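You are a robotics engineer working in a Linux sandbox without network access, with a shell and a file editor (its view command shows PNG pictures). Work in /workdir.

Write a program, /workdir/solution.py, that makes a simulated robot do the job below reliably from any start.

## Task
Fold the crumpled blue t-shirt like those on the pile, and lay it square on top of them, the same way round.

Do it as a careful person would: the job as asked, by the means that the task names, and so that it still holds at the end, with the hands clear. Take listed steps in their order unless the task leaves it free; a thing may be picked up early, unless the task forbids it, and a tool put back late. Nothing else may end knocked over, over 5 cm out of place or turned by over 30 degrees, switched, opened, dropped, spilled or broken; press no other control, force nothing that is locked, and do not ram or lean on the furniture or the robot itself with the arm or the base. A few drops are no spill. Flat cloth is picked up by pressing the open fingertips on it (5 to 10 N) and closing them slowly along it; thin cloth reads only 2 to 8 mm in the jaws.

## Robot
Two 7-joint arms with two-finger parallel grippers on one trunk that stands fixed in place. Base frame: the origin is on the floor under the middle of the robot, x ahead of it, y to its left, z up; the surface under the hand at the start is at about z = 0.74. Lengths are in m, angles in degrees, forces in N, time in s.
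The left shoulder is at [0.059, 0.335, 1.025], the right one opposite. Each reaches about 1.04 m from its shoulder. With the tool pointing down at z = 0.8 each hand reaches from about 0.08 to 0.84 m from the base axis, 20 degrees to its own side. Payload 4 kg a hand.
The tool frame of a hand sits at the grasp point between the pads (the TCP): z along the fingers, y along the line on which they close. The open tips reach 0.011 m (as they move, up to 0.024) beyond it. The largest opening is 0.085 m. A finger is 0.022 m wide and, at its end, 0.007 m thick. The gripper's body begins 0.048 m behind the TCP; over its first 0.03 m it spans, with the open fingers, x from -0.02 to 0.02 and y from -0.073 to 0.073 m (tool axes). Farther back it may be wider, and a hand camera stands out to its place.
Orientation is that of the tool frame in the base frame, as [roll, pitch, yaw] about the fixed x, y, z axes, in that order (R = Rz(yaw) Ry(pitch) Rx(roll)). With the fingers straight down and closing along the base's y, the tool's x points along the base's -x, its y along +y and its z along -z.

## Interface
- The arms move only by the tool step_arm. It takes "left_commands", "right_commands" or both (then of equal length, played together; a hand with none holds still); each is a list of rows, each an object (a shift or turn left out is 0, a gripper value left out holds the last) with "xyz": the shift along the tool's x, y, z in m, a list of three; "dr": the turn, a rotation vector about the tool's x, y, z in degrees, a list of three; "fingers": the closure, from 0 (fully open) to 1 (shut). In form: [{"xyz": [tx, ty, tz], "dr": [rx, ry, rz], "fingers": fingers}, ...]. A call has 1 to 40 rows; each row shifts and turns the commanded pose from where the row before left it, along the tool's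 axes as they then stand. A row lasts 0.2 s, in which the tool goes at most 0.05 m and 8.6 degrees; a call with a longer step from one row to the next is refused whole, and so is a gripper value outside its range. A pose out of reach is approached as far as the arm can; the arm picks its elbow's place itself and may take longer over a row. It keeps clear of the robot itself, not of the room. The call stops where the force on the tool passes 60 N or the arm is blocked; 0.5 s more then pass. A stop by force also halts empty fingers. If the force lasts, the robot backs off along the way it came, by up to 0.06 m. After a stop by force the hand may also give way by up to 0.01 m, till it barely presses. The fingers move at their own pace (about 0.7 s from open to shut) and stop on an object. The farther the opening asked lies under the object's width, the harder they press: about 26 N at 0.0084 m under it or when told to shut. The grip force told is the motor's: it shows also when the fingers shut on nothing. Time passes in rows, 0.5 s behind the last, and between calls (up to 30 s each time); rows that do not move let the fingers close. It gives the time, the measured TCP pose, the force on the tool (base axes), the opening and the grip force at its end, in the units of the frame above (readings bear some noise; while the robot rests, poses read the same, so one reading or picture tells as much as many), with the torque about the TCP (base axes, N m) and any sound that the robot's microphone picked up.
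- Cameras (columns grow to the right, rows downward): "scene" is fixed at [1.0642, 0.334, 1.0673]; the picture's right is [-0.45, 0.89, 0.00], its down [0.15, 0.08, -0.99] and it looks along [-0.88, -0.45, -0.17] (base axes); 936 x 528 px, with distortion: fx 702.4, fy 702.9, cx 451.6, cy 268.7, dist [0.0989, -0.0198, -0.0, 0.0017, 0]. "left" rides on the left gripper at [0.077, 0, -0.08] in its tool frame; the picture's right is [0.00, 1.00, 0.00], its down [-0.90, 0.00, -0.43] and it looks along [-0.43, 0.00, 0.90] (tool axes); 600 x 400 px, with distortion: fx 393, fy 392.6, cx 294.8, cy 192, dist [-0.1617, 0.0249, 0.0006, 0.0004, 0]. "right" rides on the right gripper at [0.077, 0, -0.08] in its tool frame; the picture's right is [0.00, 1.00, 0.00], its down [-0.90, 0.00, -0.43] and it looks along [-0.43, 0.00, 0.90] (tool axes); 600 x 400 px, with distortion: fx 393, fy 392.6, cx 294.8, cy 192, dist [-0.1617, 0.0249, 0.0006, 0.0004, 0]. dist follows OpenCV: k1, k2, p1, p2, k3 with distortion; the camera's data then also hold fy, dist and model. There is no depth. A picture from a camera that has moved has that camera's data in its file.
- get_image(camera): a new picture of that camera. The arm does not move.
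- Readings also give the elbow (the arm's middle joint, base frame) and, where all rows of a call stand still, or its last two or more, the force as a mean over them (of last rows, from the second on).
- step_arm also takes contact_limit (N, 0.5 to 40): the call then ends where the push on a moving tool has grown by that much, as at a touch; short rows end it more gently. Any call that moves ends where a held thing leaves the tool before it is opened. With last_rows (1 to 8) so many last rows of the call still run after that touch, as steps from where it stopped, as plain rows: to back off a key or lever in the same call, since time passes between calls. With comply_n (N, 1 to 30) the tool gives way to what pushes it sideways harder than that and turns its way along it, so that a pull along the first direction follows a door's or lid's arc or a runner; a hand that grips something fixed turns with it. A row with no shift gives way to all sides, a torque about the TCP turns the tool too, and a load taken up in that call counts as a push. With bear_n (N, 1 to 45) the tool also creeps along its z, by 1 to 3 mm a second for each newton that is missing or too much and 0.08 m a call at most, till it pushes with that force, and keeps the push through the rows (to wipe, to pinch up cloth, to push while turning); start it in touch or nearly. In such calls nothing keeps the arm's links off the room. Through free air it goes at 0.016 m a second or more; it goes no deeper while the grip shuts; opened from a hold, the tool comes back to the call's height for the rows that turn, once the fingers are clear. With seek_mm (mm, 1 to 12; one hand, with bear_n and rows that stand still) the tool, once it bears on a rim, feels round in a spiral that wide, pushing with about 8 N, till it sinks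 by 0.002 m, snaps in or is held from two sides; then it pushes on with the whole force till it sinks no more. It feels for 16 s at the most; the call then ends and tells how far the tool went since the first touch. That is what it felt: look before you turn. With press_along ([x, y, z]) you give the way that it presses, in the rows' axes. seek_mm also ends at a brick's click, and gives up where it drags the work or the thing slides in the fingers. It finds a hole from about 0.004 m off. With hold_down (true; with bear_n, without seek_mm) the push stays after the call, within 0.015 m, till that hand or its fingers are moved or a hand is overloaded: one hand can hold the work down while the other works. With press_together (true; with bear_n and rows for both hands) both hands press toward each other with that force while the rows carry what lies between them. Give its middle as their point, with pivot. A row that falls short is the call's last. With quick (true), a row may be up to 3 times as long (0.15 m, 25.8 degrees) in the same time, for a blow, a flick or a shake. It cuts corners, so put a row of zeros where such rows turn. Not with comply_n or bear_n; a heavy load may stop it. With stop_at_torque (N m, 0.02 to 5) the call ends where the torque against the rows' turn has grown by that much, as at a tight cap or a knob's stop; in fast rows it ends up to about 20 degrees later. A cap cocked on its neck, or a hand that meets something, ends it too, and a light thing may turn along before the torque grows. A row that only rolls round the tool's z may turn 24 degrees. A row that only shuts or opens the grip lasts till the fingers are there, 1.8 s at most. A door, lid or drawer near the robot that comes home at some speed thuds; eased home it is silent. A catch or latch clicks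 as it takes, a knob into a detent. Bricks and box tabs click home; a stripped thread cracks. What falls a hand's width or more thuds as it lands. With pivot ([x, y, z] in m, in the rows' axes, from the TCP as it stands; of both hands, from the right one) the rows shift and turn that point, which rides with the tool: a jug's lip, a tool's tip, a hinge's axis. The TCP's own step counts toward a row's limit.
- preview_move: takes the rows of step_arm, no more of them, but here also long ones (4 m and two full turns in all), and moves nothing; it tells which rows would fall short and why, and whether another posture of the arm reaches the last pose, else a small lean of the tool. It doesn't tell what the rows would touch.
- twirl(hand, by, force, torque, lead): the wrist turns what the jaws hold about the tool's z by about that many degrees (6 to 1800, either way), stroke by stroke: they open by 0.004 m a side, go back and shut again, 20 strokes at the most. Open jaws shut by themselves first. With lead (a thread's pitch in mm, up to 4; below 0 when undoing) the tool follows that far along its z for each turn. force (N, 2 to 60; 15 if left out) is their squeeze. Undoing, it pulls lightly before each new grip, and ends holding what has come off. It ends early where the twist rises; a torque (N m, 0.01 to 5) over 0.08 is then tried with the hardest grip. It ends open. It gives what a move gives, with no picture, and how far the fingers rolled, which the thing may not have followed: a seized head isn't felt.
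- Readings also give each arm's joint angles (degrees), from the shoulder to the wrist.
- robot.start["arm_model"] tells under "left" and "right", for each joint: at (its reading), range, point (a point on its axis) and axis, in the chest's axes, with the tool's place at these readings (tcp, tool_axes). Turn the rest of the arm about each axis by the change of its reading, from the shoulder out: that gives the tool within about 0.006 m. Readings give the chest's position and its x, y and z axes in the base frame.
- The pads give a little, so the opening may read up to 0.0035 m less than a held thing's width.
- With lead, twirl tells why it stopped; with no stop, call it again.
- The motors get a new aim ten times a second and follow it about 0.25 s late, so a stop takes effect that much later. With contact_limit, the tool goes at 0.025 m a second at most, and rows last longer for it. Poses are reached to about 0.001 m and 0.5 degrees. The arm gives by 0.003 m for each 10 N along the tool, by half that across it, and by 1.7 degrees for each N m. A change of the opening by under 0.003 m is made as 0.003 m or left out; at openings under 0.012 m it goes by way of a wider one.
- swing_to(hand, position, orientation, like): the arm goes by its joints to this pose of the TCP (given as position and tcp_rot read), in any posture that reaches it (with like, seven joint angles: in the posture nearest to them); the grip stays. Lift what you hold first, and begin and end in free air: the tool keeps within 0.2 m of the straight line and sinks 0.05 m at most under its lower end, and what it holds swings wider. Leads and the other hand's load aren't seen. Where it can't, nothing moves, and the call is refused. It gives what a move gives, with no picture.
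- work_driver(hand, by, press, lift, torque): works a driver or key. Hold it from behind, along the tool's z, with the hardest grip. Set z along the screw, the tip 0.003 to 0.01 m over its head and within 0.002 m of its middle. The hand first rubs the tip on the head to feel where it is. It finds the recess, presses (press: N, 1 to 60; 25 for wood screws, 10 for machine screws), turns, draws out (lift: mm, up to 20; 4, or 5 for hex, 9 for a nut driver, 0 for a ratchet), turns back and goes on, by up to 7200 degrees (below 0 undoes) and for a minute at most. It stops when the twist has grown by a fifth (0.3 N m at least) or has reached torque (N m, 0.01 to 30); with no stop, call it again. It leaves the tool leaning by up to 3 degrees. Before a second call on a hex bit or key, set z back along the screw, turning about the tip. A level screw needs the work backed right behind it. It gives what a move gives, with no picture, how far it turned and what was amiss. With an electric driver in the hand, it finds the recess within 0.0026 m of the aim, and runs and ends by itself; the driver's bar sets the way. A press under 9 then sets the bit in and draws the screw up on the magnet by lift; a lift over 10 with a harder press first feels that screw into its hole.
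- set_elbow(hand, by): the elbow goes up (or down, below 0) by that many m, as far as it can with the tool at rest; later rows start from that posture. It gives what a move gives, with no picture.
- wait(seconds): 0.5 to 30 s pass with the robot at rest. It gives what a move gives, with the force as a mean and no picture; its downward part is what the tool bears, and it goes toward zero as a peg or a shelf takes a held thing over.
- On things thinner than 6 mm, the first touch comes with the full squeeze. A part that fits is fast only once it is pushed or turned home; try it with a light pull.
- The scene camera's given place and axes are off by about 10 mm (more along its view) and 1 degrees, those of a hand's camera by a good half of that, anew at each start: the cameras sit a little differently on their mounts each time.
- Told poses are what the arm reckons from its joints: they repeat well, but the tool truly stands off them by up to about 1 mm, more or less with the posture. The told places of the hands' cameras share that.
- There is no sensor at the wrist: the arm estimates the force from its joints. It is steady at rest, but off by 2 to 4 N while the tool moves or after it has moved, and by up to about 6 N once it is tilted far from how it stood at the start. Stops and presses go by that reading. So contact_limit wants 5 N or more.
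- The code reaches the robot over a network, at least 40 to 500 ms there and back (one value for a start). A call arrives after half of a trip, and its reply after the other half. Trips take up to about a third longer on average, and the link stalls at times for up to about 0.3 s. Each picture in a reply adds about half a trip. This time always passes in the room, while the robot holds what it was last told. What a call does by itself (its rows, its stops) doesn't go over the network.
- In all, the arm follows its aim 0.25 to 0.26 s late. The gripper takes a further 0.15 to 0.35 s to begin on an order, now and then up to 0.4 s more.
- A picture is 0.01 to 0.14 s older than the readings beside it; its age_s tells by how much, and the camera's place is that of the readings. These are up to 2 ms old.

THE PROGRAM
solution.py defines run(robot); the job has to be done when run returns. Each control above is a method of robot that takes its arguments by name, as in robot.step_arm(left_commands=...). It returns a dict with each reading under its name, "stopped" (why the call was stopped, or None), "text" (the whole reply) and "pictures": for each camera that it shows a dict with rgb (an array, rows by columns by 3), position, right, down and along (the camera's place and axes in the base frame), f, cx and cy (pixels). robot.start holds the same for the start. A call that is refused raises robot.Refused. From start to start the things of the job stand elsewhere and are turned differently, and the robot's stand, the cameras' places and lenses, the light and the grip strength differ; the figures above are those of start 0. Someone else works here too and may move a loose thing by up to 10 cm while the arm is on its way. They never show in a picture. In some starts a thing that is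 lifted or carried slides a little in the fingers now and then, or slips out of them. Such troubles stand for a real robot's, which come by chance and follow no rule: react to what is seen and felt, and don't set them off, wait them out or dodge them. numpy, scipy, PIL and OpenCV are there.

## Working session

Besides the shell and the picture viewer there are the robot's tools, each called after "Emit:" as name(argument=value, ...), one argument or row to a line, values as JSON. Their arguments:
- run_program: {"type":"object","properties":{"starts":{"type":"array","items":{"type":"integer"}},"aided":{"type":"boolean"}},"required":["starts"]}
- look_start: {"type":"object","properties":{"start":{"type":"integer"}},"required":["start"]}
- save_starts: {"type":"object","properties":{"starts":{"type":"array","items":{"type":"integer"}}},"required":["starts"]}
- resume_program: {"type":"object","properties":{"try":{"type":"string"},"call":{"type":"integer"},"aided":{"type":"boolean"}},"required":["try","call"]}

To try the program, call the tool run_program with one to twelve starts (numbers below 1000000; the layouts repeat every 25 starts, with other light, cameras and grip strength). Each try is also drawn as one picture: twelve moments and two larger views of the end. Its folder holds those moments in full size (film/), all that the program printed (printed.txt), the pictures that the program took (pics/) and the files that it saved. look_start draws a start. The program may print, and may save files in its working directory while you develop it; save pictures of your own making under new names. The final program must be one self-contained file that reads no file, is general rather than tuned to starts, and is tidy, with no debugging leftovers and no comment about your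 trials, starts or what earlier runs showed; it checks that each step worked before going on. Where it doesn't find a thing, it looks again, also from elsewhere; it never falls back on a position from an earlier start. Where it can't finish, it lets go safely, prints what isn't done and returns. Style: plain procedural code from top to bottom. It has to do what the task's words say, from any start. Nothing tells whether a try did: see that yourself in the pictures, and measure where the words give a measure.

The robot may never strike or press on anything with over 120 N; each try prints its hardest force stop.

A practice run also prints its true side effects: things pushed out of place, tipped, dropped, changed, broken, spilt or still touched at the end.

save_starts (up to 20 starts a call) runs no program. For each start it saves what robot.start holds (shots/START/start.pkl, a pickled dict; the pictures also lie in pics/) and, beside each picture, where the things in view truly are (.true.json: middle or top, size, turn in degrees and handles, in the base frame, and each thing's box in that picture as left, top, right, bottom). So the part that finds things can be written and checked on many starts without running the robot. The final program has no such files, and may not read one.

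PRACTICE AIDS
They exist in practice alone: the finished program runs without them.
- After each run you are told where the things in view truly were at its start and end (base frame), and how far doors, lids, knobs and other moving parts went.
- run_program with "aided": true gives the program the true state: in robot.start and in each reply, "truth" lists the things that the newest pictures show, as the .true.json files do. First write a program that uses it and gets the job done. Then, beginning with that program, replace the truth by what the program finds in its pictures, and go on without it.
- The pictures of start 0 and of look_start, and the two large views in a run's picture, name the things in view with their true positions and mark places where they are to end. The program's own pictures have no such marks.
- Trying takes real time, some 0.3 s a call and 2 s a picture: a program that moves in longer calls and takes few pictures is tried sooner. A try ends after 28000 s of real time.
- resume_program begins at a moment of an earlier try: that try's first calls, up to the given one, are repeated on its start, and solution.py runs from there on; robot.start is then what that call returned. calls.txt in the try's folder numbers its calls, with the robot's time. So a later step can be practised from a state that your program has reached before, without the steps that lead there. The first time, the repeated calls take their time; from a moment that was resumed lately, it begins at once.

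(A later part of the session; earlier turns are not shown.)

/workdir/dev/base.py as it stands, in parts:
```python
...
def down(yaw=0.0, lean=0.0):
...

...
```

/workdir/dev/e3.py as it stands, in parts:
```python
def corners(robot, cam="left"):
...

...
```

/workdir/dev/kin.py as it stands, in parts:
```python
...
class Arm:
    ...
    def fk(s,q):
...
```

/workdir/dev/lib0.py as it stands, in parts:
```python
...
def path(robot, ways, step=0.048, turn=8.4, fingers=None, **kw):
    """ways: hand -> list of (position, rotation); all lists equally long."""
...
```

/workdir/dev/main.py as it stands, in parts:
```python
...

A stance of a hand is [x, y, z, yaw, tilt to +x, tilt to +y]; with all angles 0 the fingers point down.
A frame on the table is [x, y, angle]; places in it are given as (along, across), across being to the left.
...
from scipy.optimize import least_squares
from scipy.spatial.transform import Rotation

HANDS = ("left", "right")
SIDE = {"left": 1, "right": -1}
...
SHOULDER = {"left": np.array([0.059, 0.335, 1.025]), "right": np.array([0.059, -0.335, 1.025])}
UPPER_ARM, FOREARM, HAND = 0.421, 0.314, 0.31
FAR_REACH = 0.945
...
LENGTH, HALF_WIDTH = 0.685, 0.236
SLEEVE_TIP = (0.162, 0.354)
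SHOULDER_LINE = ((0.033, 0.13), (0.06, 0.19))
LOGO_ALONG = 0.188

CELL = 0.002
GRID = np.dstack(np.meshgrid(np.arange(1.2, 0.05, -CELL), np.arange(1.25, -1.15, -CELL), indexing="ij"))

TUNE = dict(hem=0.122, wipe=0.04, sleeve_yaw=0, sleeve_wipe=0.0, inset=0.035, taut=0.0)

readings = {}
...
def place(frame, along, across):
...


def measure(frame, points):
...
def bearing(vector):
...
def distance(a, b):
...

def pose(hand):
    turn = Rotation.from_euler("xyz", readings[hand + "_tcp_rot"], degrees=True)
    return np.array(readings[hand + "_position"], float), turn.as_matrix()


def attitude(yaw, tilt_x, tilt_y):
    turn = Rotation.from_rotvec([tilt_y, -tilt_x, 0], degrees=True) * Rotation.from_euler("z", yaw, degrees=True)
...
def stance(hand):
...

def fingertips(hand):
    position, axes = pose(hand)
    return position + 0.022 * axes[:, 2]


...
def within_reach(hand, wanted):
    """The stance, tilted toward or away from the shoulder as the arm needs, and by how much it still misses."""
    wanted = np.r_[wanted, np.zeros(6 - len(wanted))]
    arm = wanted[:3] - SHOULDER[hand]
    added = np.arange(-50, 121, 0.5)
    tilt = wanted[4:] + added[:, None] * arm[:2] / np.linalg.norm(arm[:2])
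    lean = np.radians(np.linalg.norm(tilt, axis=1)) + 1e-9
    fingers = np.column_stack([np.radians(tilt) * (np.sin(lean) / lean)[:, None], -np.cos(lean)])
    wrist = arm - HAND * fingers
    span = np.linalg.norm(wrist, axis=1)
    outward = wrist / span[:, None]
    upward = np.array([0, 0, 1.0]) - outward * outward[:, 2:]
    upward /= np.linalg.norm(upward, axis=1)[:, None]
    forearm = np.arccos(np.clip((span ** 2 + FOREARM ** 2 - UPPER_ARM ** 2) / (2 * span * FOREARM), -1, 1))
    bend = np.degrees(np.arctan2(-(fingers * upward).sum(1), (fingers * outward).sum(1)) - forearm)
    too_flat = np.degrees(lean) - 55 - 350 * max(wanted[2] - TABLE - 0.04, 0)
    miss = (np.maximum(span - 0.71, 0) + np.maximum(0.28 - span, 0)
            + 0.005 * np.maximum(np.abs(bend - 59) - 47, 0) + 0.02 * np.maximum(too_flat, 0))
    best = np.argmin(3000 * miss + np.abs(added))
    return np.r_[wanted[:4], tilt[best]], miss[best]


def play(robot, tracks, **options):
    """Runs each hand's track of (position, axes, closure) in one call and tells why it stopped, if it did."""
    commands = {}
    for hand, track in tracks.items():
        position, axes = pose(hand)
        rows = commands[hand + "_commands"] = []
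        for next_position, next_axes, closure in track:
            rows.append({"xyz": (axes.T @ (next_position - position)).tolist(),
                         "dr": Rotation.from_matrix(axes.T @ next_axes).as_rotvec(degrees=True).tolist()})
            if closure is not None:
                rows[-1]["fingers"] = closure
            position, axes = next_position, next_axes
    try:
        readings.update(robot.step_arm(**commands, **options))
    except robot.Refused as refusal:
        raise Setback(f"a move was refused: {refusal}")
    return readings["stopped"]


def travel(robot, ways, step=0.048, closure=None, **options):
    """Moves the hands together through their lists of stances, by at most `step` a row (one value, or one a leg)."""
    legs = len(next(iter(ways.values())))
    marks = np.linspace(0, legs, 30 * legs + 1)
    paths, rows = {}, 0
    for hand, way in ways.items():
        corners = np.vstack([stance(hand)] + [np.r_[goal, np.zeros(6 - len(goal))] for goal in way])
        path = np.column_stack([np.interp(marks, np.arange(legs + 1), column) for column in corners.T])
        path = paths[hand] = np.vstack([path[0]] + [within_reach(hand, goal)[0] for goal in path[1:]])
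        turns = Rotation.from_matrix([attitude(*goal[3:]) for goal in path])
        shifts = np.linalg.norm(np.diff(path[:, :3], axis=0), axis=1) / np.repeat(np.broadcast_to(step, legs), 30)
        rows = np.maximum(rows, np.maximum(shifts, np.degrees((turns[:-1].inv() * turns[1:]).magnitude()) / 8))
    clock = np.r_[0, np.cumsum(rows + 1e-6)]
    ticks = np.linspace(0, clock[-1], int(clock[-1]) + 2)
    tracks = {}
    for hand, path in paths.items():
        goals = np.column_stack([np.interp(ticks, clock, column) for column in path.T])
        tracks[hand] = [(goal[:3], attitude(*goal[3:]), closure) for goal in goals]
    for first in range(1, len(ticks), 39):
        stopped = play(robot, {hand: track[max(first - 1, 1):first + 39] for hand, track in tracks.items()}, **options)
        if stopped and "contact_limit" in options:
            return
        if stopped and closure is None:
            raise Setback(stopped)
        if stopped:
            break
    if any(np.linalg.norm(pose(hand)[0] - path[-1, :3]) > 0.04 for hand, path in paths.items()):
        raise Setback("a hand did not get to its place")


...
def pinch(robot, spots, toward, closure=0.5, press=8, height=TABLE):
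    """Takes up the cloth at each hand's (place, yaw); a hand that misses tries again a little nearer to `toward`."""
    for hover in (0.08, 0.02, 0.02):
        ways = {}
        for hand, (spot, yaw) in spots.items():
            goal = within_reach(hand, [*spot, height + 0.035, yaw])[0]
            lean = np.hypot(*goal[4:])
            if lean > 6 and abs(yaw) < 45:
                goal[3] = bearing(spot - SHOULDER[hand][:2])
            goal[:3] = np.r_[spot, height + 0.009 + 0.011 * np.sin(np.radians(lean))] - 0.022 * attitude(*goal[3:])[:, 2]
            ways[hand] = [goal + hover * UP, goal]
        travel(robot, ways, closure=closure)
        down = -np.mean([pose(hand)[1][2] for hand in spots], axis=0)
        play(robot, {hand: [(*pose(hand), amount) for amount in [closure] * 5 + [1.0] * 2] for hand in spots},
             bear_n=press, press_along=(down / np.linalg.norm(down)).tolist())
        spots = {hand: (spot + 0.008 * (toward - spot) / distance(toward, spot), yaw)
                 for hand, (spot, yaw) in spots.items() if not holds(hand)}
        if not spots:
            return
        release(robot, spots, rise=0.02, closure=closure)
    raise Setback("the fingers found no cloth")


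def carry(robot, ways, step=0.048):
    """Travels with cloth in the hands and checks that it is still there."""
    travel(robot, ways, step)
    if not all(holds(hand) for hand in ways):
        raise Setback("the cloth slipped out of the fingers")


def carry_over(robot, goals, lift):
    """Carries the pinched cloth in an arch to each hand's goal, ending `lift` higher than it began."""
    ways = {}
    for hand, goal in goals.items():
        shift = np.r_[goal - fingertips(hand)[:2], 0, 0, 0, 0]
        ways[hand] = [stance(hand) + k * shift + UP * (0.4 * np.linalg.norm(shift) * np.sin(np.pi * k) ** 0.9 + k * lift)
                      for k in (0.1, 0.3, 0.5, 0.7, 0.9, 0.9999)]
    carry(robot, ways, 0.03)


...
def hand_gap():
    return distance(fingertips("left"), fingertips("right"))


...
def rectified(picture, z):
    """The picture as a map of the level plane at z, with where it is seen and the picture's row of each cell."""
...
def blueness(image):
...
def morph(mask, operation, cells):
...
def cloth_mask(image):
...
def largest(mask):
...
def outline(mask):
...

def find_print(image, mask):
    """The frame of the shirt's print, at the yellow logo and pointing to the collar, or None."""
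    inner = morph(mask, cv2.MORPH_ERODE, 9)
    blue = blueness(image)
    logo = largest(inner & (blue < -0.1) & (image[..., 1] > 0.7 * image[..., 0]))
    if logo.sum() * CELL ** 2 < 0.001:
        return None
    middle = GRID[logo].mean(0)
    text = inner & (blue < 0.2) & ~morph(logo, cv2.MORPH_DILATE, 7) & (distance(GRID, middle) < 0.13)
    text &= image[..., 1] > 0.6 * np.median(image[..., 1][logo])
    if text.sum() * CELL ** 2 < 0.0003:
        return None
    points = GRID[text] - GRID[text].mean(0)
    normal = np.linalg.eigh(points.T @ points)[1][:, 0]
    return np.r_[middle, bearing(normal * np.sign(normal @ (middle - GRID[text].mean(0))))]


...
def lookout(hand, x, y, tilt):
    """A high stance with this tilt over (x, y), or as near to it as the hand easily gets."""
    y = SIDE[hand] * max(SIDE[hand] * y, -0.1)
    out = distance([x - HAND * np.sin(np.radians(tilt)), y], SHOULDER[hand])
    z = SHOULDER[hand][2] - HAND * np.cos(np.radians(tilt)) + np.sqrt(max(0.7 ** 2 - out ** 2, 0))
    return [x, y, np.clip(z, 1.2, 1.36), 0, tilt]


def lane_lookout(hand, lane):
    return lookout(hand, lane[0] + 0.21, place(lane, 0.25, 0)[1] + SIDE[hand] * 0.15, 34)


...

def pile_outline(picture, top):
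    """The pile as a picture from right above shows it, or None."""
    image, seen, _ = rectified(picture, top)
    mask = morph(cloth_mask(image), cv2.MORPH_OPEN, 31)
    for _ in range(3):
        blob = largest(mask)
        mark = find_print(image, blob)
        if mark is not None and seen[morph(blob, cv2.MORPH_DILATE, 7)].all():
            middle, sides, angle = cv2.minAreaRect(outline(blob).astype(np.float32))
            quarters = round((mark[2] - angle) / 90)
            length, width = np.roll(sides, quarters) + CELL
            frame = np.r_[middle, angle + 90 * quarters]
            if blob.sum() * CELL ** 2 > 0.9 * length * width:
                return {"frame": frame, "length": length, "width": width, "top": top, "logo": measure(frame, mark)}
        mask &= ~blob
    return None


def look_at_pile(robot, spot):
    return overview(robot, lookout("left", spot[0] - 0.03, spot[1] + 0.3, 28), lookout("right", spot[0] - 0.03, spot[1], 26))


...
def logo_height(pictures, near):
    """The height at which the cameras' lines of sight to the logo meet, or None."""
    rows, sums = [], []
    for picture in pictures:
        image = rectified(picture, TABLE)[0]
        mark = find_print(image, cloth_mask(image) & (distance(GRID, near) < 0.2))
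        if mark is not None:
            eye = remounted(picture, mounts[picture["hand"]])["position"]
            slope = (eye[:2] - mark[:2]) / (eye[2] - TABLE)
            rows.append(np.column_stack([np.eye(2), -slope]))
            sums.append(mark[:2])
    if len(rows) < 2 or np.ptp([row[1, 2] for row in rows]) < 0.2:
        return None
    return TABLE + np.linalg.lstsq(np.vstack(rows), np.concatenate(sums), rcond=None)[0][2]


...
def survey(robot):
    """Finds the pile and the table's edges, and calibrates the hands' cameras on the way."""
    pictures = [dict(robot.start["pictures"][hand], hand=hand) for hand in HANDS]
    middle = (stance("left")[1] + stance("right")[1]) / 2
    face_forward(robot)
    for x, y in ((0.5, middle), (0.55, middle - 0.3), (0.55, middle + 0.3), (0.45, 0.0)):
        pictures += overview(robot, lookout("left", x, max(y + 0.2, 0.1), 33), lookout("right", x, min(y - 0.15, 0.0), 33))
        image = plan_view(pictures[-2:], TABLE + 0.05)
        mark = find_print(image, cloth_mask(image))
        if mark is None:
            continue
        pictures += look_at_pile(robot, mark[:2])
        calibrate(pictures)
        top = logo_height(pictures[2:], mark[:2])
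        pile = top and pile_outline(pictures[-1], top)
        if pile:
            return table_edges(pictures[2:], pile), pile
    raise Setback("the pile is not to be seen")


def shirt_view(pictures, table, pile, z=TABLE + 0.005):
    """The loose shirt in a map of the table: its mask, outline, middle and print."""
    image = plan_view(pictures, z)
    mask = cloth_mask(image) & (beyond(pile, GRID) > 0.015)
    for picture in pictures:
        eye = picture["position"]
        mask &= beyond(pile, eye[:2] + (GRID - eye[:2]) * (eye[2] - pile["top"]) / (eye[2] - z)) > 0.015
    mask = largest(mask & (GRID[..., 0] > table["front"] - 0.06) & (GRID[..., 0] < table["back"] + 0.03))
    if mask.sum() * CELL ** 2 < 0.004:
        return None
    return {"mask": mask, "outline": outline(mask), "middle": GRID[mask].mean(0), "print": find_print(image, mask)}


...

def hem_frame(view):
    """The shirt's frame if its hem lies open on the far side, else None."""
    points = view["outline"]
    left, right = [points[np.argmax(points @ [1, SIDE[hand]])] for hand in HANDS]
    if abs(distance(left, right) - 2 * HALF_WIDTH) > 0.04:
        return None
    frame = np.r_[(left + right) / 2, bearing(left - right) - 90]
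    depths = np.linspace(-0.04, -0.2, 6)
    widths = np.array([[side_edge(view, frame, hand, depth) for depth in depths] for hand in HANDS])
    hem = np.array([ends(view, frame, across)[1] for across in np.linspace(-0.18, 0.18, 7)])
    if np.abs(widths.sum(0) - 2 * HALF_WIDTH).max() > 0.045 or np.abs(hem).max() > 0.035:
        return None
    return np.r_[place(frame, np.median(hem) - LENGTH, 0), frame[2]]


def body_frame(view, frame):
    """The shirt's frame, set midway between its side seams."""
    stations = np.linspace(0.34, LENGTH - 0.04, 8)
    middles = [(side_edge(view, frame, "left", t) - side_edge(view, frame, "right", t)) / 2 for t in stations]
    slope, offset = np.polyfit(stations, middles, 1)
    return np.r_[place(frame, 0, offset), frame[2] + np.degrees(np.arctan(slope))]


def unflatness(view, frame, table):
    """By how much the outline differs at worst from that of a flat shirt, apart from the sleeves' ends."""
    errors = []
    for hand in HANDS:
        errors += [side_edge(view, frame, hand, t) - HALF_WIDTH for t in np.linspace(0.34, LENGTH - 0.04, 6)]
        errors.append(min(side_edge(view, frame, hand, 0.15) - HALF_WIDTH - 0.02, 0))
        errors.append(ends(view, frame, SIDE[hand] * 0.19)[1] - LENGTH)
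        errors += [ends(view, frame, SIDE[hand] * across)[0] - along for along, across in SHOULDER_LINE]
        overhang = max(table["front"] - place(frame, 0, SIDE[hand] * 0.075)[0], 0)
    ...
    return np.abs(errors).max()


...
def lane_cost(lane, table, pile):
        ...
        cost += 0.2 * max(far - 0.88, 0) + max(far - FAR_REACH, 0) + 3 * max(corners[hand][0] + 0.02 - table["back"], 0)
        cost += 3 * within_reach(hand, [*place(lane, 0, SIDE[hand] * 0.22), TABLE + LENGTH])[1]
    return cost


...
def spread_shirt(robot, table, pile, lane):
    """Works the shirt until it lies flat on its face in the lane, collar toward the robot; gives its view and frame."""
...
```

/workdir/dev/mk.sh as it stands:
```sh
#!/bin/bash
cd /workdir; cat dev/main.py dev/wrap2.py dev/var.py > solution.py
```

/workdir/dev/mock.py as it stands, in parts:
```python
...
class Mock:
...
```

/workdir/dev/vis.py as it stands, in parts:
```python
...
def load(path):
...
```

View /workdir/dev/m.png

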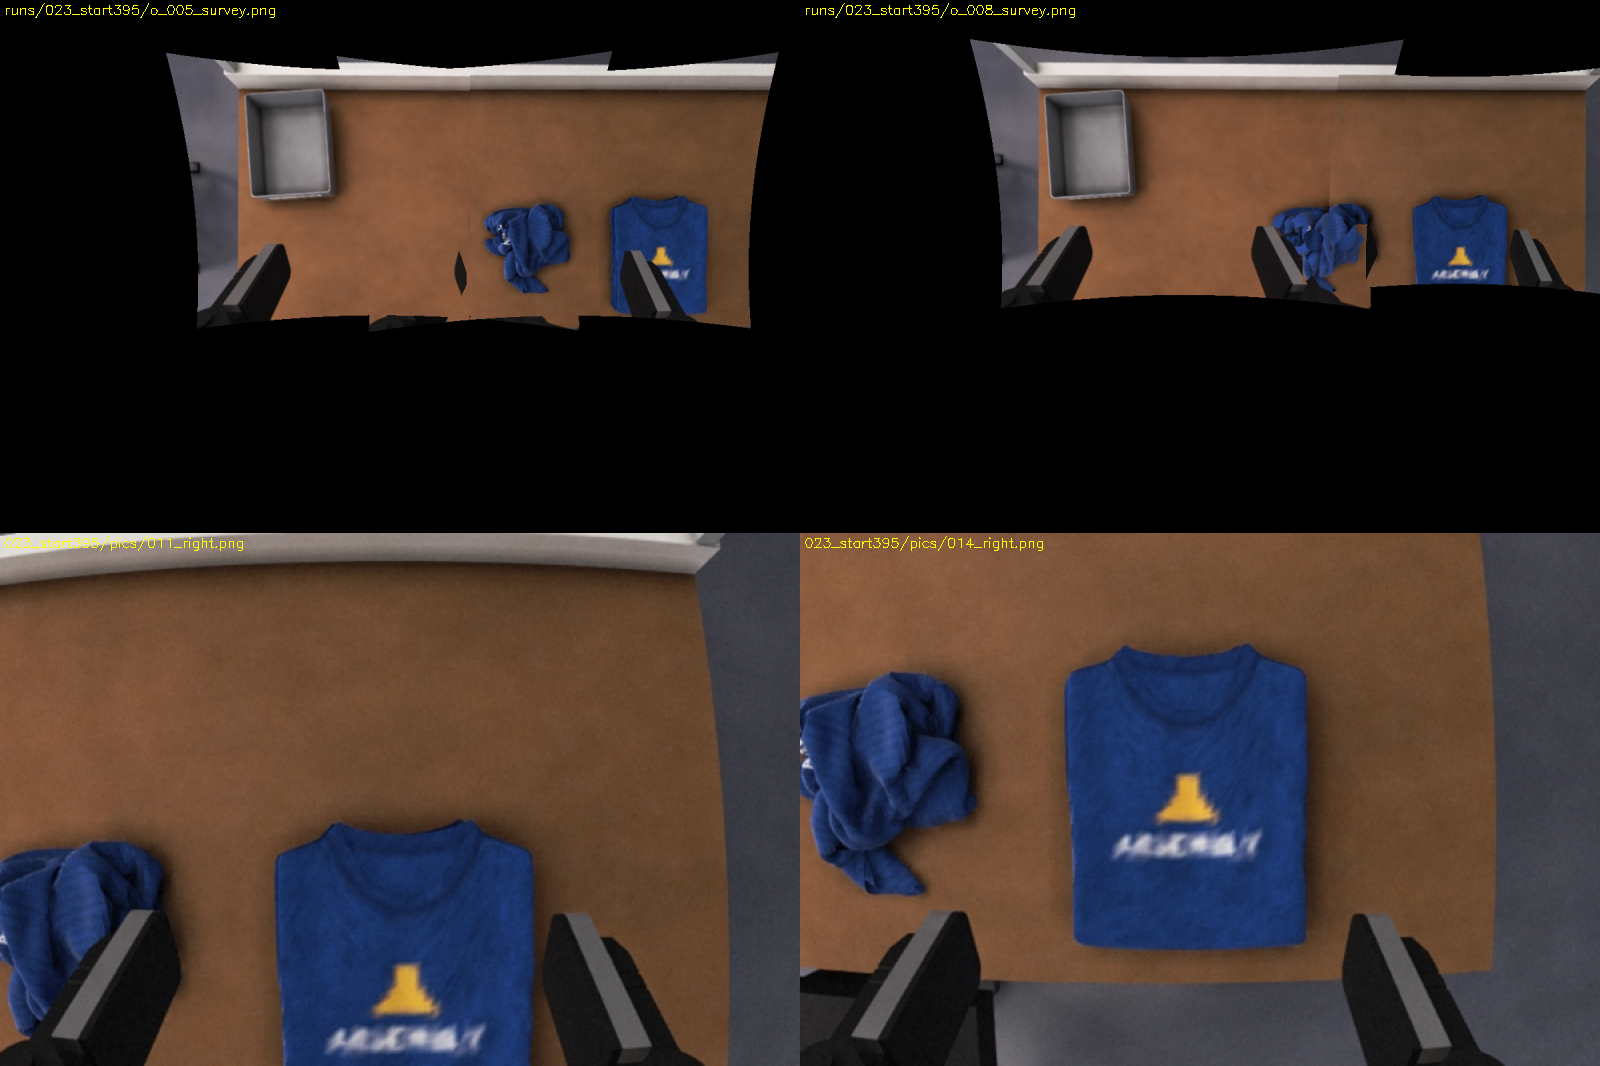

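```bash
cd /workdir; cp dev/main.py dev/main_023.py; cat > dev/edit1.py <<'E'
import re
s=open('dev/main.py').read()
def rep(a,b,n=1):
    global s
    assert s.count(a)>=1,a
    assert n==0 or s.count(a)==n,(a,s.count(a))
    s=s.replace(a,b)
def fn(name,new):
    global s
    m=re.search(r'^def %s\(.*?(?=^\n\n(?:def |# |class )|\Z)'%name,s,re.S|re.M)
    assert m,name
    s=s[:m.start()]+(new.strip('\n')+'\n' if new else '')+s[m.end()+(0 if new else 2):]
rep("A stance of a hand is [x, y, z, yaw, tilt to +x, tilt to +y]; with all angles 0 the fingers point down.",
    "A stance of a hand is [x, y, z of its fingertips, yaw, tilt to +x, tilt to +y]; with all angles 0 the fingers\npoint down and close along y.")
rep("from scipy.spatial.transform","from scipy.spatial import cKDTree\nfrom scipy.spatial.transform")
rep("UPPER_ARM, FOREARM, HAND = 0.421, 0.314, 0.31","UPPER_ARM, FOREARM, HAND, FINGERTIP = 0.421, 0.314, 0.332, 0.022")
rep("SHOULDER_LINE = ((0.033, 0.13), (0.06, 0.19))\nLOGO_ALONG = 0.188\n","COLLAR_LINE = ((0.022, 0.0), (0.018, 0.04), (0.0, 0.075), (0.018, 0.095))\nSHOULDER_LINE = ((0.033, 0.13), (0.06, 0.19))\n")
rep("TUNE = dict(hem=0.122, wipe=0.04, sleeve_yaw=0, sleeve_wipe=0.0, inset=0.035, taut=0.0)",
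    "TUNE = dict(hem=0.06, wipe=0.04, half_wipe=0.0, half=0.085, inset=0.035, taut=0.0, over=0.015, sink=0.0)")
fn('pose','''
def pose(hand):
    """The place of the fingertips and the tool's axes."""
    axes = Rotation.from_euler("xyz", readings[hand + "_tcp_rot"], degrees=True).as_matrix()
    return readings[hand + "_position"] + FINGERTIP * axes[:, 2], axes
''')
fn('fingertips','')
rep("TABLE - 0.04, 0)\n    miss","TABLE - 0.027, 0)\n    miss")
rep('''            rows.append({"xyz": (axes.T @ (next_position - position)).tolist(),
''','''            shift = next_position - position - FINGERTIP * (next_axes[:, 2] - axes[:, 2])
            rows.append({"xyz": (axes.T @ shift).tolist(),
''')
rep("def travel(robot, ways, step=0.048,","def travel(robot, ways, step=0.046,")
rep("def carry(robot, ways, step=0.048)","def carry(robot, ways, step=0.046)")
rep("height + 0.035, yaw])[0]","height + 0.02, yaw])[0]")
rep("goal[:3] = np.r_[spot, height + 0.009 + 0.011 * np.sin(np.radians(lean))] - 0.022 * attitude(*goal[3:])[:, 2]",
    "goal[2] = height + 0.009 + 0.011 * np.sin(np.radians(lean))")
rep("goal - fingertips(hand)[:2]","goal - stance(hand)[:2]")
rep('return distance(fingertips("left"), fingertips("right"))','return distance(stance("left"), stance("right"))')
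rep("np.clip(z, 1.2, 1.36), 0, tilt]","np.clip(z, 1.18, 1.34), 0, tilt]")
rep("lane[0] + 0.21, place","lane[0] + 0.22, place")
rep('lookout("left", spot[0] - 0.03, spot[1] + 0.3, 28), lookout("right", spot[0] - 0.03, spot[1], 26)','lookout("left", spot[0] - 0.03, spot[1] + 0.3, 28), lookout("right", spot[0] - 0.03, spot[1], 26)')
fn('find_print','''
def find_logo(image, mask):
    return largest(morph(mask, cv2.MORPH_ERODE, 9) & (blueness(image) < -0.1) & (image[..., 1] > 0.7 * image[..., 0]))


def find_print(image, mask):
    """The frame of the shirt's print, at the yellow logo and pointing to the collar, or None."""
    logo = find_logo(image, mask)
    if logo.sum() * CELL ** 2 < 0.001:
        return None
    middle = GRID[logo].mean(0)
    text = morph(mask, cv2.MORPH_ERODE, 9) & ~morph(logo, cv2.MORPH_DILATE, 7) & (distance(GRID, middle) < 0.13)
    text &= (blueness(image) < 0.2) & (image[..., 1] > 0.6 * np.median(image[..., 1][logo]))
    if text.sum() * CELL ** 2 < 0.0003:
        return None
    points = GRID[text] - GRID[text].mean(0)
    normal = np.linalg.eigh(points.T @ points)[1][:, 0]
    return np.r_[middle, bearing(normal * np.sign(normal @ (middle - GRID[text].mean(0))))]


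def side_edge(points, frame, hand, along):
    """How far an outline reaches to a hand's side of the frame at `along`."""
    t, s = measure(frame, points)
    return np.max(SIDE[hand] * s[np.abs(t - along) < 0.008], initial=0.0)


def widths(points, frame, stations):
    return np.array([sum(side_edge(points, frame, hand, along) for hand in HANDS) for along in stations])


def ends(points, frame, across):
    """Where an outline begins and ends along the frame at `across`."""
    t, s = measure(frame, points)
    t = t[np.abs(s - across) < 0.008]
    return (t.min(), t.max()) if len(t) else (0.0, 0.0)


def centred(points, frame, stations):
    """The frame, set midway between the sides that an outline has at these stations."""
    middles = [(side_edge(points, frame, "left", t) - side_edge(points, frame, "right", t)) / 2 for t in stations]
    slope, offset = np.polyfit(stations, middles, 1)
    return np.r_[place(frame, 0, offset), frame[2] + np.degrees(np.arctan(slope))]
''')
m=re.search(r'def side_edge\(view.*?(?=def tip_near)',s,re.S); s=s[:m.start()]+s[m.end():]
fn('body_frame','''
def find_collar(points):
    """The shirt's frame if its collar and shoulders show in the outline, else None."""
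    edge, best, found = cKDTree(points), 0.01, None
    for steps in range(52, 90, 3):
        others = np.roll(points, steps, axis=0)
        frames = np.vstack([(points + others).T / 2, bearing((points - others).T) + 90])
        misfit = np.max([edge.query(place(frames, along, side * across))[0] / (1 + along / 0.06)
                         for along, across in COLLAR_LINE + SHOULDER_LINE for side in (1, -1)], axis=0)
        if misfit.min() < best:
            best, found = misfit.min(), frames[:, misfit.argmin()]
    return found
''')
fn('pile_outline','''
def pile_outline(picture, top):
    """The pile as a picture from right above shows it, or None."""
    image, seen, _ = rectified(picture, top)
    cloth = cloth_mask(image)
    solid = morph(cloth, cv2.MORPH_OPEN, 31)
    stations = np.linspace(-0.12, 0.12, 9)
    for _ in range(3):
        blob = cloth & morph(largest(solid), cv2.MORPH_DILATE, 17)
        mark = find_print(image, blob)
        if mark is not None and seen[morph(blob, cv2.MORPH_DILATE, 7)].all():
            points = outline(blob)
            frame = centred(points, centred(points, mark, stations), stations)
            along = measure(frame, points)[0]
            frame[:2] = place(frame, (along.min() + along.max()) / 2, 0)
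            length, width = np.ptp(along), np.median(widths(points, frame, stations))
            if abs(blob.sum() * CELL ** 2 / (length * width) - 0.96) < 0.07:
                return {"frame": frame, "length": length, "width": width, "top": top, "logo": measure(frame, mark)}
        solid &= ~blob
    return None
''')
rep('''        pictures += look_at_pile(robot, mark[:2])
''','''        pictures += look_at_pile(robot, mark[:2] + [0.07, 0.12]) + look_at_pile(robot, mark[:2])
''')
rep("np.ptp([row[1, 2] for row in rows]) < 0.2","np.linalg.norm(np.ptp([row[:, 2] for row in rows], axis=0)) < 0.15")
rep('''    return {"mask": mask, "outline": outline(mask), "middle": GRID[mask].mean(0), "print": find_print(image, mask)}''',
'''    return {"mask": mask, "outline": outline(mask), "middle": GRID[mask].mean(0), "print": find_print(image, mask),
            "logo": find_logo(image, mask).sum() * CELL ** 2 > 0.0001}''')
rep('its mask, outline, middle and print."""','its mask, outline, middle and print, and whether any of the logo shows."""')
fn('hem_frame','''
def hem_corners(points):
    return {hand: points[np.argmax(points @ [1, SIDE[hand]])] for hand in HANDS}


def hem_frame(points):
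    """The shirt's frame if its hem lies open on the far side, else None."""
    left, right = hem_corners(points).values()
    if abs(distance(left, right) - 2 * HALF_WIDTH) > 0.085:
        return None
    depths = np.linspace(-0.07, -0.25, 7)
    frame = centred(points, np.r_[(left + right) / 2, bearing(left - right) - 90], depths)
    hem = np.array([ends(points, frame, across)[1] for across in np.linspace(-0.17, 0.17, 7)])
    if np.abs(widths(points, frame, depths) - 2 * HALF_WIDTH).max() > 0.055 or np.abs(hem).max() > 0.045:
        return None
    frame[:2] = place(frame, np.median(hem) - LENGTH, 0)
    return centred(points, frame, np.linspace(0.34, LENGTH - 0.07, 8))
''')
fn('unflatness','''
def unflatness(points, frame, table):
    """By how much the outline differs at worst from that of a flat shirt, apart from its corners."""
    errors = []
    for hand in HANDS:
        errors += [side_edge(points, frame, hand, t) - HALF_WIDTH for t in np.linspace(0.34, LENGTH - 0.1, 6)]
        errors.append(min(side_edge(points, frame, hand, 0.15) - HALF_WIDTH - 0.02, 0))
        errors.append(ends(points, frame, SIDE[hand] * 0.16)[1] - LENGTH)
        errors += [ends(points, frame, SIDE[hand] * across)[0] - along for along, across in SHOULDER_LINE]
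        overhang = max(table["front"] - place(frame, 0, SIDE[hand] * 0.075)[0], 0)
        errors.append(max(ends(points, frame, SIDE[hand] * 0.075)[0] - overhang, 0))
    return np.abs(errors).max()
''')
rep("TABLE + LENGTH])[1]","TABLE + LENGTH - 0.02])[1]")
open('dev/main.py','w').write(s)
E
python3 dev/edit1.py && cat > dev/t_rec.py <<'E'
import sys,glob,re,cv2,numpy as np
sys.path.insert(0,'dev'); import main as M
for d in sorted(glob.glob('runs/%s_*'%sys.argv[1])):
    log=open(d+'/log.txt').read()
    m=re.search(r'< survey \(\{front: ([\d.]+).*?frame: (\[.*?\])',log)
    if not m: continue
    table={'front':float(m[1])}; pf=eval(m[2])
    for f in sorted(glob.glob(d+'/o_*spread_shirt.png')):
        n=int(f.split('o_')[1][:3]); t=re.search(r'view %d spread_shirt (\[\[.*\]\]) (\[.*?\]) ([\d.]+)'%n,log)
        im=cv2.imread(f)[:,:,::-1].astype(np.float32); neck=np.array(eval(t[2]))
        lab,k=M.ndimage.label(M.cloth_mask(im)); 
        ys=[(M.GRID[lab==i].mean(0)[1],i) for i in range(1,k+1) if (lab==i).sum()>3000]
        mask=lab==max(ys)[1]; P=M.outline(mask)
        c=M.find_collar(P); h=M.hem_frame(P)
        print(d[-3:],n,'open',t[3],'logo',int(M.find_logo(im,mask).sum()),'collar',None if c is None else (round(float(M.distance(M.place(c,0.022,0),neck)),3),int(c[2])),'hem',None if h is None else (np.round(h,2).tolist(),round(M.unflatness(P,h,table),3)))
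E
python3 dev/t_rec.py 023
```

```text
300 14 open 0.16 logo 0 collar None hem None
300 29 open 0.65 logo 565 collar None hem None
300 38 open 0.71 logo 0 collar None hem ([0.14, 0.12, -1.46], np.float64(0.256))
300 47 open 0.9 logo 0 collar (0.004, 0) hem ([0.32, 0.05, 1.07], np.float64(0.006))
300 56 open 0.88 logo 0 collar (0.006, 0) hem ([0.31, 0.07, -1.6], np.float64(0.018))
300 71 open 0.56 logo 67 collar (0.007, 131) hem None
300 86 open 0.57 logo 0 collar (0.009, 233) hem None
300 101 open 0.29 logo 0 collar None hem None
306 14 open 0.16 logo 0 collar None hem None
306 29 open 0.7 logo 0 collar None hem ([0.06, 0.23, 1.4], np.float64(0.256))
306 38 open 0.92 logo 0 collar (0.004, -8) hem ([0.22, 0.23, -8.06], np.float64(0.01))
315 11 open 0.16 logo 0 collar None hem None
315 26 open 0.7 logo 0 collar None hem ([0.18, -0.01, 0.01], np.float64(0.256))
315 35 open 0.92 logo 0 collar (0.0, 1) hem ([0.34, -0.04, 3.53], np.float64(0.014))
315 50 open 0.63 logo 558 collar (0.01, 140) hem None
315 65 open 0.61 logo 0 collar (0.006, 219) hem None
315 80 open 0.62 logo 368 collar (0.008, 145) hem None
315 95 open 0.62 logo 0 collar (0.006, 217) hem None
326 14 open 0.16 logo 0 collar None hem None
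326 29 open 0.72 logo 0 collar None hem ([0.1, 0.38, 0.61], np.float64(0.256))
326 38 open 0.88 logo 0 collar (0.008, -17) hem ([0.25, 0.39, -15.8], np.float64(0.013))
326 72 open 0.49 logo 0 collar None hem None
326 87 open 0.42 logo 0 collar None hem None
326 102 open 0.45 logo 0 collar None hem None
335 16 open 0.16 logo 0 collar None hem None
335 31 open 0.71 logo 0 collar None hem ([0.07, 0.45, 0.63], np.float64(0.256))
335 40 open 0.89 logo 0 collar (0.007, -20) hem ([0.2, 0.49, -18.12], np.float64(0.01))
335 55 open 0.61 logo 0 collar (0.012, 135) hem None
335 70 open 0.75 logo 0 collar None hem ([0.07, 0.45, 2.44], np.float64(0.256))
335 79 open 0.88 logo 0 collar (0.004, -11) hem ([0.19, 0.41, -11.28], np.float64(0.028))
335 88 open 0.82 logo 0 collar (0.011, -6) hem ([0.19, 0.39, -9.52], np.float64(0.049))
341 16 open 0.16 logo 0 collar None hem None
341 31 open 0.63 logo 541 collar (0.014, 221) hem None
341 40 open 0.72 logo 0 collar None hem ([0.22, 0.09, -0.39], np.float64(0.256))
341 49 open 0.89 logo 0 collar (0.008, 0) hem ([0.34, 0.01, 0.37], np.float64(0.014))
341 58 open 0.88 logo 0 collar (0.003, -3) hem ([0.34, 0.05, -3.61], np.float64(0.005))
341 73 open 0.62 logo 320 collar (0.005, 143) hem None
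341 88 open 0.73 logo 0 collar None hem ([0.22, 0.1, 0.05], np.float64(0.256))
353 14 open 0.16 logo 0 collar None hem None
353 29 open 0.72 logo 0 collar None hem ([0.11, 0.19, -1.02], np.float64(0.256))
353 38 open 0.92 logo 0 collar (0.005, -4) hem ([0.27, 0.17, -6.12], np.float64(0.009))
362 14 open 0.16 logo 0 collar None hem None
362 29 open 0.72 logo 0 collar None hem ([0.04, 0.0, 2.96], np.float64(0.256))
362 38 open 0.93 logo 0 collar (0.007, 1) hem ([0.23, -0.03, 2.4], np.float64(0.008))
369 11 open 0.16 logo 0 collar None hem None
369 26 open 0.71 logo 0 collar None hem ([0.2, -0.01, 0.66], np.float64(0.256))
369 35 open 0.92 logo 0 collar (0.003, 0) hem ([0.33, -0.01, -0.03], np.float64(0.007))
369 93 open 0.26 logo 0 collar None hem None
369 108 open 0.44 logo 478 collar None hem None
380 11 open 0.16 logo 0 collar None hem None
380 26 open 0.71 logo 0 collar None hem ([0.2, 0.02, 0.66], np.float64(0.256))
380 35 open 0.91 logo 0 collar (0.01, -1) hem ([0.33, 0.02, -1.18], np.float64(0.013))
380 69 open 0.46 logo 0 collar None hem None
380 84 open 0.62 logo 0 collar None hem None
389 16 open 0.16 logo 0 collar None hem None
389 31 open 0.62 logo 555 collar (0.016, 227) hem None
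389 46 open 0.6 logo 561 collar None hem None
389 55 open 0.72 logo 0 collar None hem ([0.1, 0.37, -3.16], np.float64(0.256))
389 64 open 0.91 logo 0 collar (0.008, -17) hem ([0.26, 0.3, -16.42], np.float64(0.017))
389 98 open 0.44 logo 0 collar None hem None
```

```bash
cd /workdir; sed -i 's/cKDTree(points), 0.01, None/cKDTree(points), 0.014, None/' dev/main.py; python3 dev/t_rec.py 023 | grep -v 'open 0.[89]' | cut -c1-60 | grep -v 'open 0.16.*collar None' | grep -v 'open 0.7.*collar None'; grep -n 'side_edge(view\|ends(view\|fingertips(\|body_frame\|LOGO_ALONG' dev/main.py; sed -n 1,200p dev/mock2.py | head -120
```

```text
300 29 open 0.65 logo 565 collar (0.017, 228) hem None
300 71 open 0.56 logo 67 collar (0.007, 131) hem None
300 86 open 0.57 logo 0 collar (0.009, 233) hem None
300 101 open 0.29 logo 0 collar None hem None
315 50 open 0.63 logo 558 collar (0.01, 140) hem None
315 65 open 0.61 logo 0 collar (0.006, 219) hem None
315 80 open 0.62 logo 368 collar (0.008, 145) hem None
315 95 open 0.62 logo 0 collar (0.006, 217) hem None
326 72 open 0.49 logo 0 collar None hem None
326 87 open 0.42 logo 0 collar None hem None
326 102 open 0.45 logo 0 collar None hem None
335 55 open 0.61 logo 0 collar (0.012, 135) hem None
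341 31 open 0.63 logo 541 collar (0.014, 221) hem None
341 73 open 0.62 logo 320 collar (0.005, 143) hem None
369 93 open 0.26 logo 0 collar None hem None
369 108 open 0.44 logo 478 collar None hem None
380 69 open 0.46 logo 0 collar None hem None
380 84 open 0.62 logo 0 collar None hem None
389 31 open 0.62 logo 555 collar (0.016, 227) hem None
389 46 open 0.6 logo 561 collar (0.019, 218) hem None
389 98 open 0.44 logo 0 collar None hem None
666:    corner = fingertips("right")[:2]
699:            body = body_frame(view, frame)
709:            sleeves = {hand: place(mark, LOGO_ALONG - SLEEVE_TIP[0], SIDE[hand] * SLEEVE_TIP[1]) for hand in HANDS}
724:    reach = side_edge(view, frame, hand, 0.15) - 0.02
746:    return np.array([[side_edge(view, frame, hand, t) for t in np.linspace(0.09, LENGTH - 0.035, 9)] for hand in HANDS])
765:    hem = np.median([ends(view, frame, across)[1] for across in (-0.08, 0, 0.08)]) - 0.025
766:    edges = {hand: SIDE[hand] * (side_edge(view, frame, hand, hem - 0.02) - 0.02) for hand in HANDS}
775:    slope, length = np.polyfit(stations, [ends(view, frame, across)[1] for across in stations], 1)
776:    left, right = [np.median([side_edge(view, frame, hand, length - depth) for depth in (0.03, 0.05, 0.07)]) for hand in HANDS]
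"""Kinematic stand-in with a crude renderer; the shirt's shape follows the program's stage."""
import sys, os, json, runpy, numpy as np, cv2
sys.path.insert(0,'/workdir/dev')
from mock import Mock
from scipy.spatial.transform import Rotation as Rot
HALF=np.array([(0,0.022),(0.075,0),(0.095,0.018),(0.198,0.063),(0.28,0.11),(0.29,0.16),(0.237,0.273),(0.236,0.685)])
FLAT=np.vstack([HALF,HALF[::-1]*[-1,1]])[:,::-1]
def sym(h): h=np.array(h); return np.vstack([h,h[::-1]*[1,-1]])
def put(fr,p):
    c,s=np.cos(np.radians(fr[2])),np.sin(np.radians(fr[2])); p=np.array(p,float)
    return np.column_stack([fr[0]+c*p[:,0]-s*p[:,1],fr[1]+s*p[:,0]+c*p[:,1]])
class M(Mock):
    def __init__(s,i):
        super().__init__(i)
        T=s.start['truth']; s.pile=np.array(max((t for t in T if t['name'].startswith('folded')),key=lambda t:t['centre'][2])['centre'][:2]); s.p0=s.pile.copy()
        s.xf=s.pile[0]-0.239; sh=[t for t in T if t['name']=='works t-shirt'][0]; c=np.array(sh['centre'][:2]); tip=np.array(sh['own_corners'][3][:2])
        a=np.arctan2(*(tip-c)[::-1]); s.shirt=np.array([tip]+[c+0.13*np.array([np.cos(a+k),np.sin(a+k)]) for k in np.linspace(0.3,6,12)])
        s.noise=cv2.GaussianBlur(np.random.RandomState(0).randn(900,1600).astype('f'),(0,0),2.5)*0.15
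        for h in('left','right'): s.start['pictures'][h]=s.render(h)
    def render(s,h):
        pic=dict(s.start['pictures'][h]); p,R,_,_=s.arm[h].fk(s.q[h])
        pic['position']=p+R@[0.077,0,-0.08]; pic['right']=R@[0,1,0]; pic['down']=R@[-0.9028,0,-0.43]; pic['along']=R@[-0.43,0,0.9028]
        uv=np.dstack(np.meshgrid(np.arange(600.),np.arange(400.))).reshape(-1,1,2)
        n=cv2.undistortPoints(uv,np.array([[pic['f'],0,pic['cx']],[0,pic['fy'],pic['cy']],[0,0,1]]),np.array(pic['dist'])).reshape(400,600,2)
        ray=n[...,:1]*pic['right']+n[...,1:]*pic['down']+pic['along']
        def hit(z): return pic['position'][:2]+ray[...,:2]*((z-pic['position'][2])/np.minimum(ray[...,2:],-1e-3))
        def cell(q): return ((q+[0.2,1.5])/0.002)
        tex=np.zeros((900,1600,3),'f')+(80,80,90)
        a,b=cell(np.array([s.xf,s.p0[1]-0.41])).astype(int),cell(np.array([s.xf+0.765,s.p0[1]+1.29])).astype(int)
        tex[a[0]:b[0],a[1]:b[1]]=(150,100,65); tex*=1+s.noise[...,None]
        a=cell(np.array([s.xf+0.42,s.p0[1]+0.99])).astype(int); tex[a[0]:b[0],a[1]:b[1]]=130
        if s.shirt is not None: cv2.fillPoly(tex,[cell(s.shirt)[:,::-1].round().astype(np.int32)],(35,65,140))
        q=cell(hit(0.742)).astype('f'); im=cv2.remap(tex,q[...,1],q[...,0],cv2.INTER_LINEAR)
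        for z in(0.745,0.76,0.78,0.799):
            d=hit(z)-s.pile; im[(abs(d[...,0])<0.186)&(abs(d[...,1])<0.143)]=(35,65,140)
        im[(abs(d[...,0]+0.009)<0.025)&(abs(d[...,1])<0.025)]=(230,200,70)
        im[(abs(d[...,0]+0.065)<0.008)&(abs(d[...,1])<0.08)]=(220,220,230)
        pic['rgb']=np.clip(im,0,255).astype(np.uint8); return pic
    def get_image(s,camera):
        return {'pictures':{camera:s.render(camera)},'truth':s.start['truth']}
    def step_arm(s,**kw):
        r=super().step_arm(**kw)
        f=sys._getframe(1); st={}
        while f: st.setdefault(f.f_code.co_name,f.f_locals); f=f.f_back
        if 'slide_pile' in st: s.pile=np.array([s.pile[0],st['slide_pile']['y']])
        elif 'lay_by_tips' in st and 'lay_out' in st: s.shirt=put([s.xf,st['lay_out']['frame'][1],0],sym([(0.05,0.37),(0.13,0.3),(0.13,0.24),(0.545,0.236)]))
        elif 'lay_out' in st: s.shirt=put(st['lay_out']['frame'],FLAT)
        elif 'take_two_tips' in st and 'carry' in st: L=st['take_two_tips']; s.shirt=put([L['x'],L['y'],0],[(0,-0.15),(0.1,0),(0.1,0.2),(-0.1,0.2),(-0.08,0)])
        elif 'fold_sleeve' in st: s.shirt=put(st['fold_sleeve']['frame'],sym([(0.02,0),(0,0.075),(0.04,0.15),(0.4,0.143),(0.64,0.235),(0.685,0.13)]))
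        elif 'fold_hem_corner' in st: s.shirt=put(st['fold_hem_corner']['frame'],sym([(0.02,0),(0,0.075),(0.04,0.148),(0.685,0.122)]))
        elif 'fold_in_half' in st: s.shirt=put(st['fold_in_half']['frame'],sym([(0.02,0),(0,0.075),(0.04,0.148),(0.365,0.137)]))
        elif 'lay_on_pile' in st: s.shirt=None
        return r
if __name__=='__main__':
    for a in sys.argv[1:]:
        d=f'/tmp/mock/x_start{a}'; os.makedirs(d,exist_ok=True); os.chdir(d); os.system('rm -f o_*')
        m=M(int(a)); runpy.run_path('/workdir/solution.py')['run'](m)
        print(a,'t=%.0f'%m.t,'xf %.2f'%m.xf,m.p0,flush=True); os.system("grep  'SHORT\\|Error\\|^< clear_lane\\|^> slide\\|^setback\\|REFUSED' log.txt | sed 's/ t=.*\\[.\\(left\\|right\\) SHORT/ \\1 SHORT/' | cut -c1-170 | head -12")
```

```bash
cd /workdir; cat > /tmp/fk.py <<'E'
import sys; sys.path.insert(0,'/workdir/dev')
import numpy as np
from mock import Mock
m=Mock(0); np.set_printoptions(precision=3,suppress=True)
for q in ([-38,67,53,30,-62,91,-28],[-10,59,57,59,-56,96,-32],[55,62,-22,33,30,86,21],[40,51,-25,63,28,85,24]):
    try: p,R,_,_=m.arm['right'].fk(np.array(q,float))
    except Exception as e: print(e)
    print(p,'x',R[:,0],'y',R[:,1],'z',R[:,2])
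print(m.q)
E
python3 /tmp/fk.py; python3 - <<'E'
import json,glob
f=sorted(glob.glob('/workdir/shots/0/pics/*scene.true.json'))[0]
d=json.load(open(f))
for t in (d if isinstance(d,list) else d['things']):
    if 'shirt' in t['name']: print(t)
E
```

```text
[ 0.59  -0.824  0.9  ] x [ 0.027 -0.997 -0.078] y [-0.97  -0.007 -0.243] z [ 0.241  0.083 -0.967]
[ 0.594 -0.569  0.894] x [ 0.024 -0.958 -0.287] y [-1.    -0.021 -0.013] z [ 0.007  0.287 -0.958]
[0.45  0.244 0.906] x [ 0.032  0.998 -0.051] y [ 0.984 -0.022  0.178] z [ 0.177 -0.056 -0.983]
[0.44  0.054 0.89 ] x [ 0.013  0.958 -0.287] y [ 1.    -0.012  0.007] z [ 0.004 -0.287 -0.958]
{'left': array([ -5.65,  19.56, -24.21,  84.12,   8.11,  78.03, 161.07]), 'right': array([-23.13,  29.18, -58.66,  81.95,  24.83,  82.54, 144.6 ])}
{'name': 'works t-shirt', 'centre': [0.534, -0.022, 0.771], 'corners': [[0.629, -0.133, 0.766], [0.608, 0.108, 0.742], [0.377, 0.01, 0.745], [0.368, -0.079, 0.745]], 'top_z': 0.843, 'own_corners': [[0.459, -0.029, 0.742], [0.496, -0.126, 0.741], [0.623, -0.007, 0.741], [0.364, -0.054, 0.741]], 'lies_open': 0.16, 'neck': [0.544, 0.011, 0.742], 'box': [217, 394, 511, 541]}
{'name': 'folded works t-shirt', 'centre': [0.539, -0.44, 0.789], 'size': [0.286, 0.372, 0.02], 'yaw': -90.0, 'tilt': 0, 'foot_top_z': [0.779, 0.799], 'box': [-42, 333, 268, 464]}
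{'name': 'folded works t-shirt', 'centre': [0.55, -0.432, 0.769], 'size': [0.286, 0.372, 0.02], 'yaw': -89.0, 'tilt': 0, 'foot_top_z': [0.756, 0.781], 'box': [-43, 369, 270, 488]}
{'name': 'folded works t-shirt', 'centre': [0.546, -0.442, 0.749], 'size': [0.286, 0.372, 0.02], 'yaw': -91.0, 'tilt': 0, 'foot_top_z': [0.736, 0.762], 'box': [-43, 384, 272, 504]}
```

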